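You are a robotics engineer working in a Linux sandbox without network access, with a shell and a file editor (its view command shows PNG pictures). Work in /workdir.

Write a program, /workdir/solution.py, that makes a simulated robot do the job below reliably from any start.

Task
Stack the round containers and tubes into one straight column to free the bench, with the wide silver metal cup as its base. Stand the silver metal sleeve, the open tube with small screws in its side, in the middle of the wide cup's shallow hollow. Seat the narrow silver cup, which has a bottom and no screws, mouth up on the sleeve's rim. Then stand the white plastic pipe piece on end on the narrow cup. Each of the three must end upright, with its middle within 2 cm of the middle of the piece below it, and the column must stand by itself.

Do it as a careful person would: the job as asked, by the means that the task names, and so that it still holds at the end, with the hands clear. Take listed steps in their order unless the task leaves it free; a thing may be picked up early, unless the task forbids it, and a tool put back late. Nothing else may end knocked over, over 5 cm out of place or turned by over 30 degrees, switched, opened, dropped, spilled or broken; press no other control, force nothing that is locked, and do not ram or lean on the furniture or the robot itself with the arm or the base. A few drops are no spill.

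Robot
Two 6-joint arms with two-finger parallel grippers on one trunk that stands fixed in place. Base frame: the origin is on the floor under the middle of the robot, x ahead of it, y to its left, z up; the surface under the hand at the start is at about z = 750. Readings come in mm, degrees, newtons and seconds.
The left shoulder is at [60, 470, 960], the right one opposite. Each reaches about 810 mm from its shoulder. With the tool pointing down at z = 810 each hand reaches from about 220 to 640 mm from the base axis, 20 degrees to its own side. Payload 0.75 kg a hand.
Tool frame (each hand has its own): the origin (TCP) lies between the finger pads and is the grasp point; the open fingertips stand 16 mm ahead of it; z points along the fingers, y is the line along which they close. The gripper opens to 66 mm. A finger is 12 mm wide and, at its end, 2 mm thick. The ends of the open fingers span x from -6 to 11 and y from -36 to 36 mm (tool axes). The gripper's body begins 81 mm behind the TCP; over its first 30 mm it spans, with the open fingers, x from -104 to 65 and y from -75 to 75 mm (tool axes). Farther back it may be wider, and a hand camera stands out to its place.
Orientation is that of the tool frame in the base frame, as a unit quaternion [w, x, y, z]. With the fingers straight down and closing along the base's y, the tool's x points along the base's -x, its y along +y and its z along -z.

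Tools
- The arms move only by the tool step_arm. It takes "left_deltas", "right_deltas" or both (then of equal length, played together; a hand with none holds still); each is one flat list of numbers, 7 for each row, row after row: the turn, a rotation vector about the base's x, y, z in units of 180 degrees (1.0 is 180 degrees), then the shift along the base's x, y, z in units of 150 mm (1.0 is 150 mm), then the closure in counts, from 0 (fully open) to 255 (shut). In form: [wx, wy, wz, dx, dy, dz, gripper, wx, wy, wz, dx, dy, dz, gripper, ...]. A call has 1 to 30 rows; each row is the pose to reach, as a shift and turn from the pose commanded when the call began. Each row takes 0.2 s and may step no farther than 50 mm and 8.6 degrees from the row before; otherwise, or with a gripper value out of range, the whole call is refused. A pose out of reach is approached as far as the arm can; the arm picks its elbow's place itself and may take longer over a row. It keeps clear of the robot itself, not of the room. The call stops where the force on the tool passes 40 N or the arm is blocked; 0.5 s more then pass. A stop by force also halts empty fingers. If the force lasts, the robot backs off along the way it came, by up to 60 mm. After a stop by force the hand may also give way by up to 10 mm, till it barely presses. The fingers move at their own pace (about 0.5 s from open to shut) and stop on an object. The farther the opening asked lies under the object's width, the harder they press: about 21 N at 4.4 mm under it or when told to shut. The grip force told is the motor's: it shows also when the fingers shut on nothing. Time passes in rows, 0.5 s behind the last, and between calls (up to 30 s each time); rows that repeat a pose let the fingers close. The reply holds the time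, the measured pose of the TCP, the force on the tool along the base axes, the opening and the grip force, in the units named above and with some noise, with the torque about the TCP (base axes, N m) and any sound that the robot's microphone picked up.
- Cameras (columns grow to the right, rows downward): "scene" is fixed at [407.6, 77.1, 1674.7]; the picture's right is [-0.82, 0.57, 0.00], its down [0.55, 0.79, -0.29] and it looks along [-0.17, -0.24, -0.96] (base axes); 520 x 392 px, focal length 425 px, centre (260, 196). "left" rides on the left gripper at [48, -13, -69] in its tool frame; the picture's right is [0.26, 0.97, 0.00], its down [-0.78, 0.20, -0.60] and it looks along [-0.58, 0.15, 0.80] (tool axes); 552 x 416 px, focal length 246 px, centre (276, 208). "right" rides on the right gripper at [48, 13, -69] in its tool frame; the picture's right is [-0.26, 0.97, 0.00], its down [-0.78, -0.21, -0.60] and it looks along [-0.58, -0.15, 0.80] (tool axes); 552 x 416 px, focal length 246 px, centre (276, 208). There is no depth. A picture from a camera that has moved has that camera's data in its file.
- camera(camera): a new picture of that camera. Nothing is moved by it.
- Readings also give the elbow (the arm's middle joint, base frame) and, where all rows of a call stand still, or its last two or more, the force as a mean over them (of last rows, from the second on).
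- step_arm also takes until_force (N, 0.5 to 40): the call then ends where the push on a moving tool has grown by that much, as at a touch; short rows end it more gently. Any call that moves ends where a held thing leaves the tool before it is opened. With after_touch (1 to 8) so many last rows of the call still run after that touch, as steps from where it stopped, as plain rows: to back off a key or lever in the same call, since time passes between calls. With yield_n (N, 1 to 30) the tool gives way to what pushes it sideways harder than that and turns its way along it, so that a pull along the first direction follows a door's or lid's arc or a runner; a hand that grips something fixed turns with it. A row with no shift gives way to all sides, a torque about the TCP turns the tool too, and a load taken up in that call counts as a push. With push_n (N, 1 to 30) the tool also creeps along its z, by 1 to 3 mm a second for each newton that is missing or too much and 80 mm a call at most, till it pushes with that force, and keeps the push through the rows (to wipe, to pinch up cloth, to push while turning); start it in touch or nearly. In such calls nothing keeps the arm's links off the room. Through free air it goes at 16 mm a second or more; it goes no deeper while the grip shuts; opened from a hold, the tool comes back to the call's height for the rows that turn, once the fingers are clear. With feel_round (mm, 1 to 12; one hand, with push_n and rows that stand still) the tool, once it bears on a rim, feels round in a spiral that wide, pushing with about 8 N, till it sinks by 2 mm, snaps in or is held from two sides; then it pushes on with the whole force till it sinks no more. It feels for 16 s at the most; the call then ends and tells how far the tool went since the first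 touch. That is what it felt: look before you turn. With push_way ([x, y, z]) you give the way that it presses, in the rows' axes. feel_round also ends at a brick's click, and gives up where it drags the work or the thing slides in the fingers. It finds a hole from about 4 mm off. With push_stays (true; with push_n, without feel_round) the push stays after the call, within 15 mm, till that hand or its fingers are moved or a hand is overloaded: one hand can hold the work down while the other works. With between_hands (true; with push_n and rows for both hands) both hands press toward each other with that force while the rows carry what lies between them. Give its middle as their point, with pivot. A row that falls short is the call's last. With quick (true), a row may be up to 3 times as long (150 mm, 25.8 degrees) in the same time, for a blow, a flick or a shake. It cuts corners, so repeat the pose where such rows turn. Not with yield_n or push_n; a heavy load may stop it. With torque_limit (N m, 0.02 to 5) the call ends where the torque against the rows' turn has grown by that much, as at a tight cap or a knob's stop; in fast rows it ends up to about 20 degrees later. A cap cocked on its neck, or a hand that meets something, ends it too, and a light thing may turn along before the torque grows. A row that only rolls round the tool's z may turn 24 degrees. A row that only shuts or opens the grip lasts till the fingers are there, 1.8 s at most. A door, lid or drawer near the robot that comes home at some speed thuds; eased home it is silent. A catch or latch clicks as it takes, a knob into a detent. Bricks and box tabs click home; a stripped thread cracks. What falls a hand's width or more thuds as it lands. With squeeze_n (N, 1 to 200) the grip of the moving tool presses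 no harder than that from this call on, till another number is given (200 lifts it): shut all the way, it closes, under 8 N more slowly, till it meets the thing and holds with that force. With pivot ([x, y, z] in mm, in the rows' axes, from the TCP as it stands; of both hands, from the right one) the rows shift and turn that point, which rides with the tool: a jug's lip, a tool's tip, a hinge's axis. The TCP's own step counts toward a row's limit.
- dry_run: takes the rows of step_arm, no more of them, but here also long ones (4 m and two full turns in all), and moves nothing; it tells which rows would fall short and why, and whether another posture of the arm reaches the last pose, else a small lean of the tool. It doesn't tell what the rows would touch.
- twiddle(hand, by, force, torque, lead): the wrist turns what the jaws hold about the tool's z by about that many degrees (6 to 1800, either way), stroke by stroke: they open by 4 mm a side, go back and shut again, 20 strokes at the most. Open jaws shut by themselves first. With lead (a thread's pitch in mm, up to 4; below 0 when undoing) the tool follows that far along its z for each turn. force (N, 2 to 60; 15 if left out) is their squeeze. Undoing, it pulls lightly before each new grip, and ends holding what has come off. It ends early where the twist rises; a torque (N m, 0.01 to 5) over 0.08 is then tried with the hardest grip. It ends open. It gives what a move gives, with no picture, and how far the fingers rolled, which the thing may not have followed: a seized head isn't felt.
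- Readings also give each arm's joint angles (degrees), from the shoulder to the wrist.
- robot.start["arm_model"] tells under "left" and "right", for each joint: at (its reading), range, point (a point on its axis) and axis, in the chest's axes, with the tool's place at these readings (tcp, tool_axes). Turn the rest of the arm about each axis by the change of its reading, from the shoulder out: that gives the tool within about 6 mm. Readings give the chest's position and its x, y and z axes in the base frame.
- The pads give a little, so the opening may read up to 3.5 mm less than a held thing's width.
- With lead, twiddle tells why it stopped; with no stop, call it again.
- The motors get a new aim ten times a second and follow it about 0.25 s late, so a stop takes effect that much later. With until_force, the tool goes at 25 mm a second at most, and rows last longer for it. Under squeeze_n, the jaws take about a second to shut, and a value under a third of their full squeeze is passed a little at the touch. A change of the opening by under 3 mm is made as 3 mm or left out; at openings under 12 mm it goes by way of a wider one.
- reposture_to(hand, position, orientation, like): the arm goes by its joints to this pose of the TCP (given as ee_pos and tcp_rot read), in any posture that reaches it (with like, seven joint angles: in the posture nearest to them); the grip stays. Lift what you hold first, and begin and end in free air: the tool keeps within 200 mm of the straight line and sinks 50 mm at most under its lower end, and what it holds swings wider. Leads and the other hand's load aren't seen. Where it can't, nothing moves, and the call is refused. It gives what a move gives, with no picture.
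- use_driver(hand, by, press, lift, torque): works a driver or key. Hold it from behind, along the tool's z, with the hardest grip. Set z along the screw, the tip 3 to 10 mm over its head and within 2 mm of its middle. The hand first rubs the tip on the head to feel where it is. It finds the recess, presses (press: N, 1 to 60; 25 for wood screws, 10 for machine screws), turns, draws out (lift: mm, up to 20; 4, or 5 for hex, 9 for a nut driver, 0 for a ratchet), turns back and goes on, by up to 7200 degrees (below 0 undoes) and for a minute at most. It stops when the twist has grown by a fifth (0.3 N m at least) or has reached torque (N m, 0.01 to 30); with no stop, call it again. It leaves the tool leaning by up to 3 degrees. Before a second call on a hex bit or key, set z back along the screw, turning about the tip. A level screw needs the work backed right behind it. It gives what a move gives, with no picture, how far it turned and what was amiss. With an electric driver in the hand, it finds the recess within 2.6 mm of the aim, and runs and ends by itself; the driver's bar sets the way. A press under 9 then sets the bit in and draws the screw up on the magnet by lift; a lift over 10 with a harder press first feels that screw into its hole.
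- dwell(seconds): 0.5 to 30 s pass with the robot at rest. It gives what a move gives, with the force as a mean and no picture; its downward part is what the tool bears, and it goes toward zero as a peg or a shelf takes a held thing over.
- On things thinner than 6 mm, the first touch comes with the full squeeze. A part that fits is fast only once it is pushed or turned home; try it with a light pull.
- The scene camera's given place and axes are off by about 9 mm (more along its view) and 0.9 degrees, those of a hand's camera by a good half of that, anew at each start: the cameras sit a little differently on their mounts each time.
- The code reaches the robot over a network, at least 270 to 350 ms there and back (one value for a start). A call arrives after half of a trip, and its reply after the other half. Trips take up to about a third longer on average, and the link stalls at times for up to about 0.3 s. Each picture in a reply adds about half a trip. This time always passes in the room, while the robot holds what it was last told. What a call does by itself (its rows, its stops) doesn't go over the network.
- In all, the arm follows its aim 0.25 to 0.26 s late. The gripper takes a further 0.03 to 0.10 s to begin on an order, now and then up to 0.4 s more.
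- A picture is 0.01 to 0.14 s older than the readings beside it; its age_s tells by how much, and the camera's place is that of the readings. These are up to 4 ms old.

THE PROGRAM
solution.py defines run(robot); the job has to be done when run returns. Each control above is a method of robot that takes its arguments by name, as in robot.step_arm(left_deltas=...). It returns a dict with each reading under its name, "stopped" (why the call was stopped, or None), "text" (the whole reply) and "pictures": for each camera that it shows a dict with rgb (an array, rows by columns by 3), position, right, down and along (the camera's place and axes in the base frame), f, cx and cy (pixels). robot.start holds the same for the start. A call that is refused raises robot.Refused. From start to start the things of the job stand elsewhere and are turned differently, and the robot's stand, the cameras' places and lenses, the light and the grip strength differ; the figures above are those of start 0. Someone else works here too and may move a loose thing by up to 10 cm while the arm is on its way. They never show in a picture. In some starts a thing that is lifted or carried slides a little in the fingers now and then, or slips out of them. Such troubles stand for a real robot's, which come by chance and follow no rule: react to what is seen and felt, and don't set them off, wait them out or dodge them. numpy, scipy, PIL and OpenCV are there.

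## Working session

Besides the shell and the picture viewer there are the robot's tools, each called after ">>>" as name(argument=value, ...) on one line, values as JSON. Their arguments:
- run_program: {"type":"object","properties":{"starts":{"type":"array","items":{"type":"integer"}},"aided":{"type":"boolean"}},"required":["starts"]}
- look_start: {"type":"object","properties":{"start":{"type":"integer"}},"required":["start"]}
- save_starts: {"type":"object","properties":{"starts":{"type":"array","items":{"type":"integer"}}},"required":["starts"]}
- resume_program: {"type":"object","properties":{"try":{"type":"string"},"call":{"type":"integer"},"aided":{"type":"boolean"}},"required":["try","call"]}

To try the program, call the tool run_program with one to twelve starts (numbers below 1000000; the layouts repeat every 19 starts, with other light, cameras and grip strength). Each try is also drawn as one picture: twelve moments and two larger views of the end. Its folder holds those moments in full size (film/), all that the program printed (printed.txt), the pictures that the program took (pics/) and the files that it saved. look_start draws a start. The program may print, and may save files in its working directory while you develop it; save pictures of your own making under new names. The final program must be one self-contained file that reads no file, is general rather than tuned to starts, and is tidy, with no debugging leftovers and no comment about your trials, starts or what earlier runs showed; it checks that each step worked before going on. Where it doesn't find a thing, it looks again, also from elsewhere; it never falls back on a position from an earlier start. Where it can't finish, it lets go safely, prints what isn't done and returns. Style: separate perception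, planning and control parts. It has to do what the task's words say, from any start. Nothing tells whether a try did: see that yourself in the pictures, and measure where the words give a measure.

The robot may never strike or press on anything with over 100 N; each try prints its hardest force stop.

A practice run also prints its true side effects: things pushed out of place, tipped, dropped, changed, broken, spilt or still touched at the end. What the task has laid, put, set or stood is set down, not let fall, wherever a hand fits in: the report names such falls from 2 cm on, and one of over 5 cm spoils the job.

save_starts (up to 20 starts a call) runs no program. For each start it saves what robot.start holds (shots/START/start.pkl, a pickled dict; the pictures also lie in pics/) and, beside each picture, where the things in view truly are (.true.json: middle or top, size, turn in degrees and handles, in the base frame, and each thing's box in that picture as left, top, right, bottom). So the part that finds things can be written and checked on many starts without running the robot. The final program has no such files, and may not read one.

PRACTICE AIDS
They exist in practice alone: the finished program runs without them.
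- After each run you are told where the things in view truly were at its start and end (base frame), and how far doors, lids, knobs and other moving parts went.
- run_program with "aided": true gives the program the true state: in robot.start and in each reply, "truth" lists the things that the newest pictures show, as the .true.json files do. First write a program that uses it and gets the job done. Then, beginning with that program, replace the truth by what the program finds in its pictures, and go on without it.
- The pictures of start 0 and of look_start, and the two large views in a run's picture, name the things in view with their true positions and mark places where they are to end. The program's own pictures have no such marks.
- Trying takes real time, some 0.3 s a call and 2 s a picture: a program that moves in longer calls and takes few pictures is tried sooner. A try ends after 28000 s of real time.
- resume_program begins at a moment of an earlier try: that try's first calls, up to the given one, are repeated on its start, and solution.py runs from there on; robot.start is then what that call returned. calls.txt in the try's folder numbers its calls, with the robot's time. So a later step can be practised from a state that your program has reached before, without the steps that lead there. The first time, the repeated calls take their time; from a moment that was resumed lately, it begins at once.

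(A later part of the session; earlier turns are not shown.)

View /workdir/runs/031_start1017/film.png

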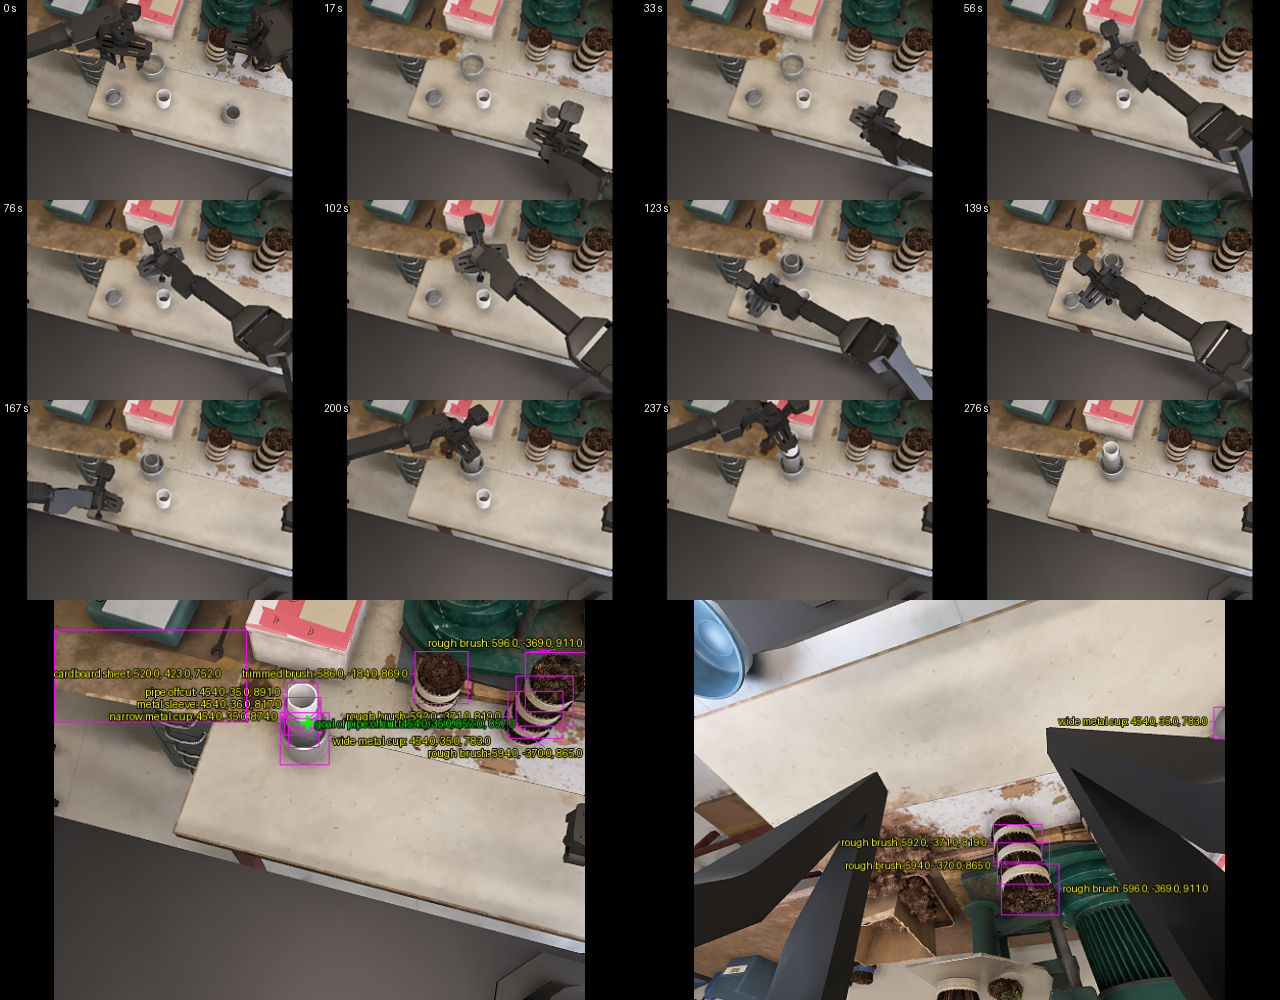

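```bash
cd /workdir && md5sum solution.py && grep -c "left the tool" runs/030_*/printed.txt runs/031_*/printed.txt; grep -c "not where" runs/030_*/printed.txt runs/031_*/printed.txt | grep -v ':0'; grep -nE "truth|open\(|np\.load|imread|pickle|imwrite|\.save\(" solution.py; sed -n 1,40p solution.py; tail -40 solution.py
```

```text
471dd5b580e79d56c325d6fab351866b  solution.py
runs/030_start1000/printed.txt:0
runs/030_start1001/printed.txt:1
runs/030_start1002/printed.txt:0
runs/030_start1003/printed.txt:0
runs/030_start1004/printed.txt:0
runs/030_start1005/printed.txt:0
runs/030_start1006/printed.txt:0
runs/030_start1007/printed.txt:0
runs/030_start1008/printed.txt:2
runs/030_start1009/printed.txt:0
runs/030_start1010/printed.txt:0
runs/030_start1011/printed.txt:0
runs/031_start1012/printed.txt:0
runs/031_start1013/printed.txt:0
runs/031_start1014/printed.txt:0
runs/031_start1015/printed.txt:0
runs/031_start1016/printed.txt:0
runs/031_start1017/printed.txt:1
runs/031_start1018/printed.txt:0
runs/030_start1005/printed.txt:1
runs/030_start1006/printed.txt:1
runs/030_start1007/printed.txt:1
runs/030_start1009/printed.txt:1
runs/030_start1010/printed.txt:1
runs/031_start1014/printed.txt:1
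"""Stack the sleeve, the narrow cup and the pipe piece on the wide cup.

The file has four parts: perception (what a picture shows), estimation (where the
pieces and the hands really are), planning (which hand takes a piece, and how) and
control (moving the arms and doing the job).  Lengths are in mm, angles in radians.
"""
from contextlib import suppress
from dataclasses import dataclass, replace
from functools import partial
from itertools import islice, product

import cv2
import numpy as np
from scipy.spatial.transform import Rotation

UP = np.array([0.0, 0.0, 1.0])
DEG = np.pi / 180
BENCH_Z = 750.0
BENCH_AREA = ((140.0, 640.0), (-460.0, 380.0))  # x and y range searched for the pieces
HANDS = ("left", "right")


class Trouble(Exception):
    """A step did not work."""
    weight = 1


class Setback(Trouble):
    """A trouble that is unlikely to go away at the next try."""
    weight = 8


# ======================================================================================
# Geometry
# ======================================================================================

def unit(v):
    return v / np.linalg.norm(v, axis=-1, keepdims=True)



    def let_go(self, level):
        load, self.load = self.load, None
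        if load.piece.lies:
            self.estimate.lay(load.piece, 5.0)
        else:
            self.estimate.put(load.shape, load.piece.foot, level, 3.0)
        load.arm.set_fingers(0)
        self.withdraw(load.arm)

    def put_back(self):
        """Set the held piece, if there is one, on the bench: upright if the hand can do that."""
        load = self.load
        if load:
            load.fit_to_stack = False
            seat = self.planner.resting(load.arm.hand, load.in_tool, load.origin)[1]
            if seat is None:
                raise Setback(f"there is no room to put the {load.shape.name} down")
            self.travel(load.arm, seat.pose(load.in_tool, LOW_GAP))
            load.in_camera = self.tracker.in_hand(load.arm.view(), load.in_camera) or load.in_camera
            self.lower(seat)
            self.let_go(load.shape.height)
            self.look_at(load.arm, load.shape)

    def abandon(self):
        """Lower a piece that is still held straight down as far as it goes, and let go of it."""
        if self.load:
            arm, drop = self.load.arm, self.load.piece.outline[:, 2].min() - self.estimate.bench
            with suppress(Trouble):
                arm.go(arm.pose.shifted(-drop * UP), speed=20.0)
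            self.let_go(self.load.shape.height)


def run(robot):
    job = Job(robot)
    try:
        job.work()
    except Exception as error:  # whatever went wrong, the hands are still to be emptied safely
        print(f"The work was broken off by an unforeseen error: {error!r}.")
    job.finish()
```

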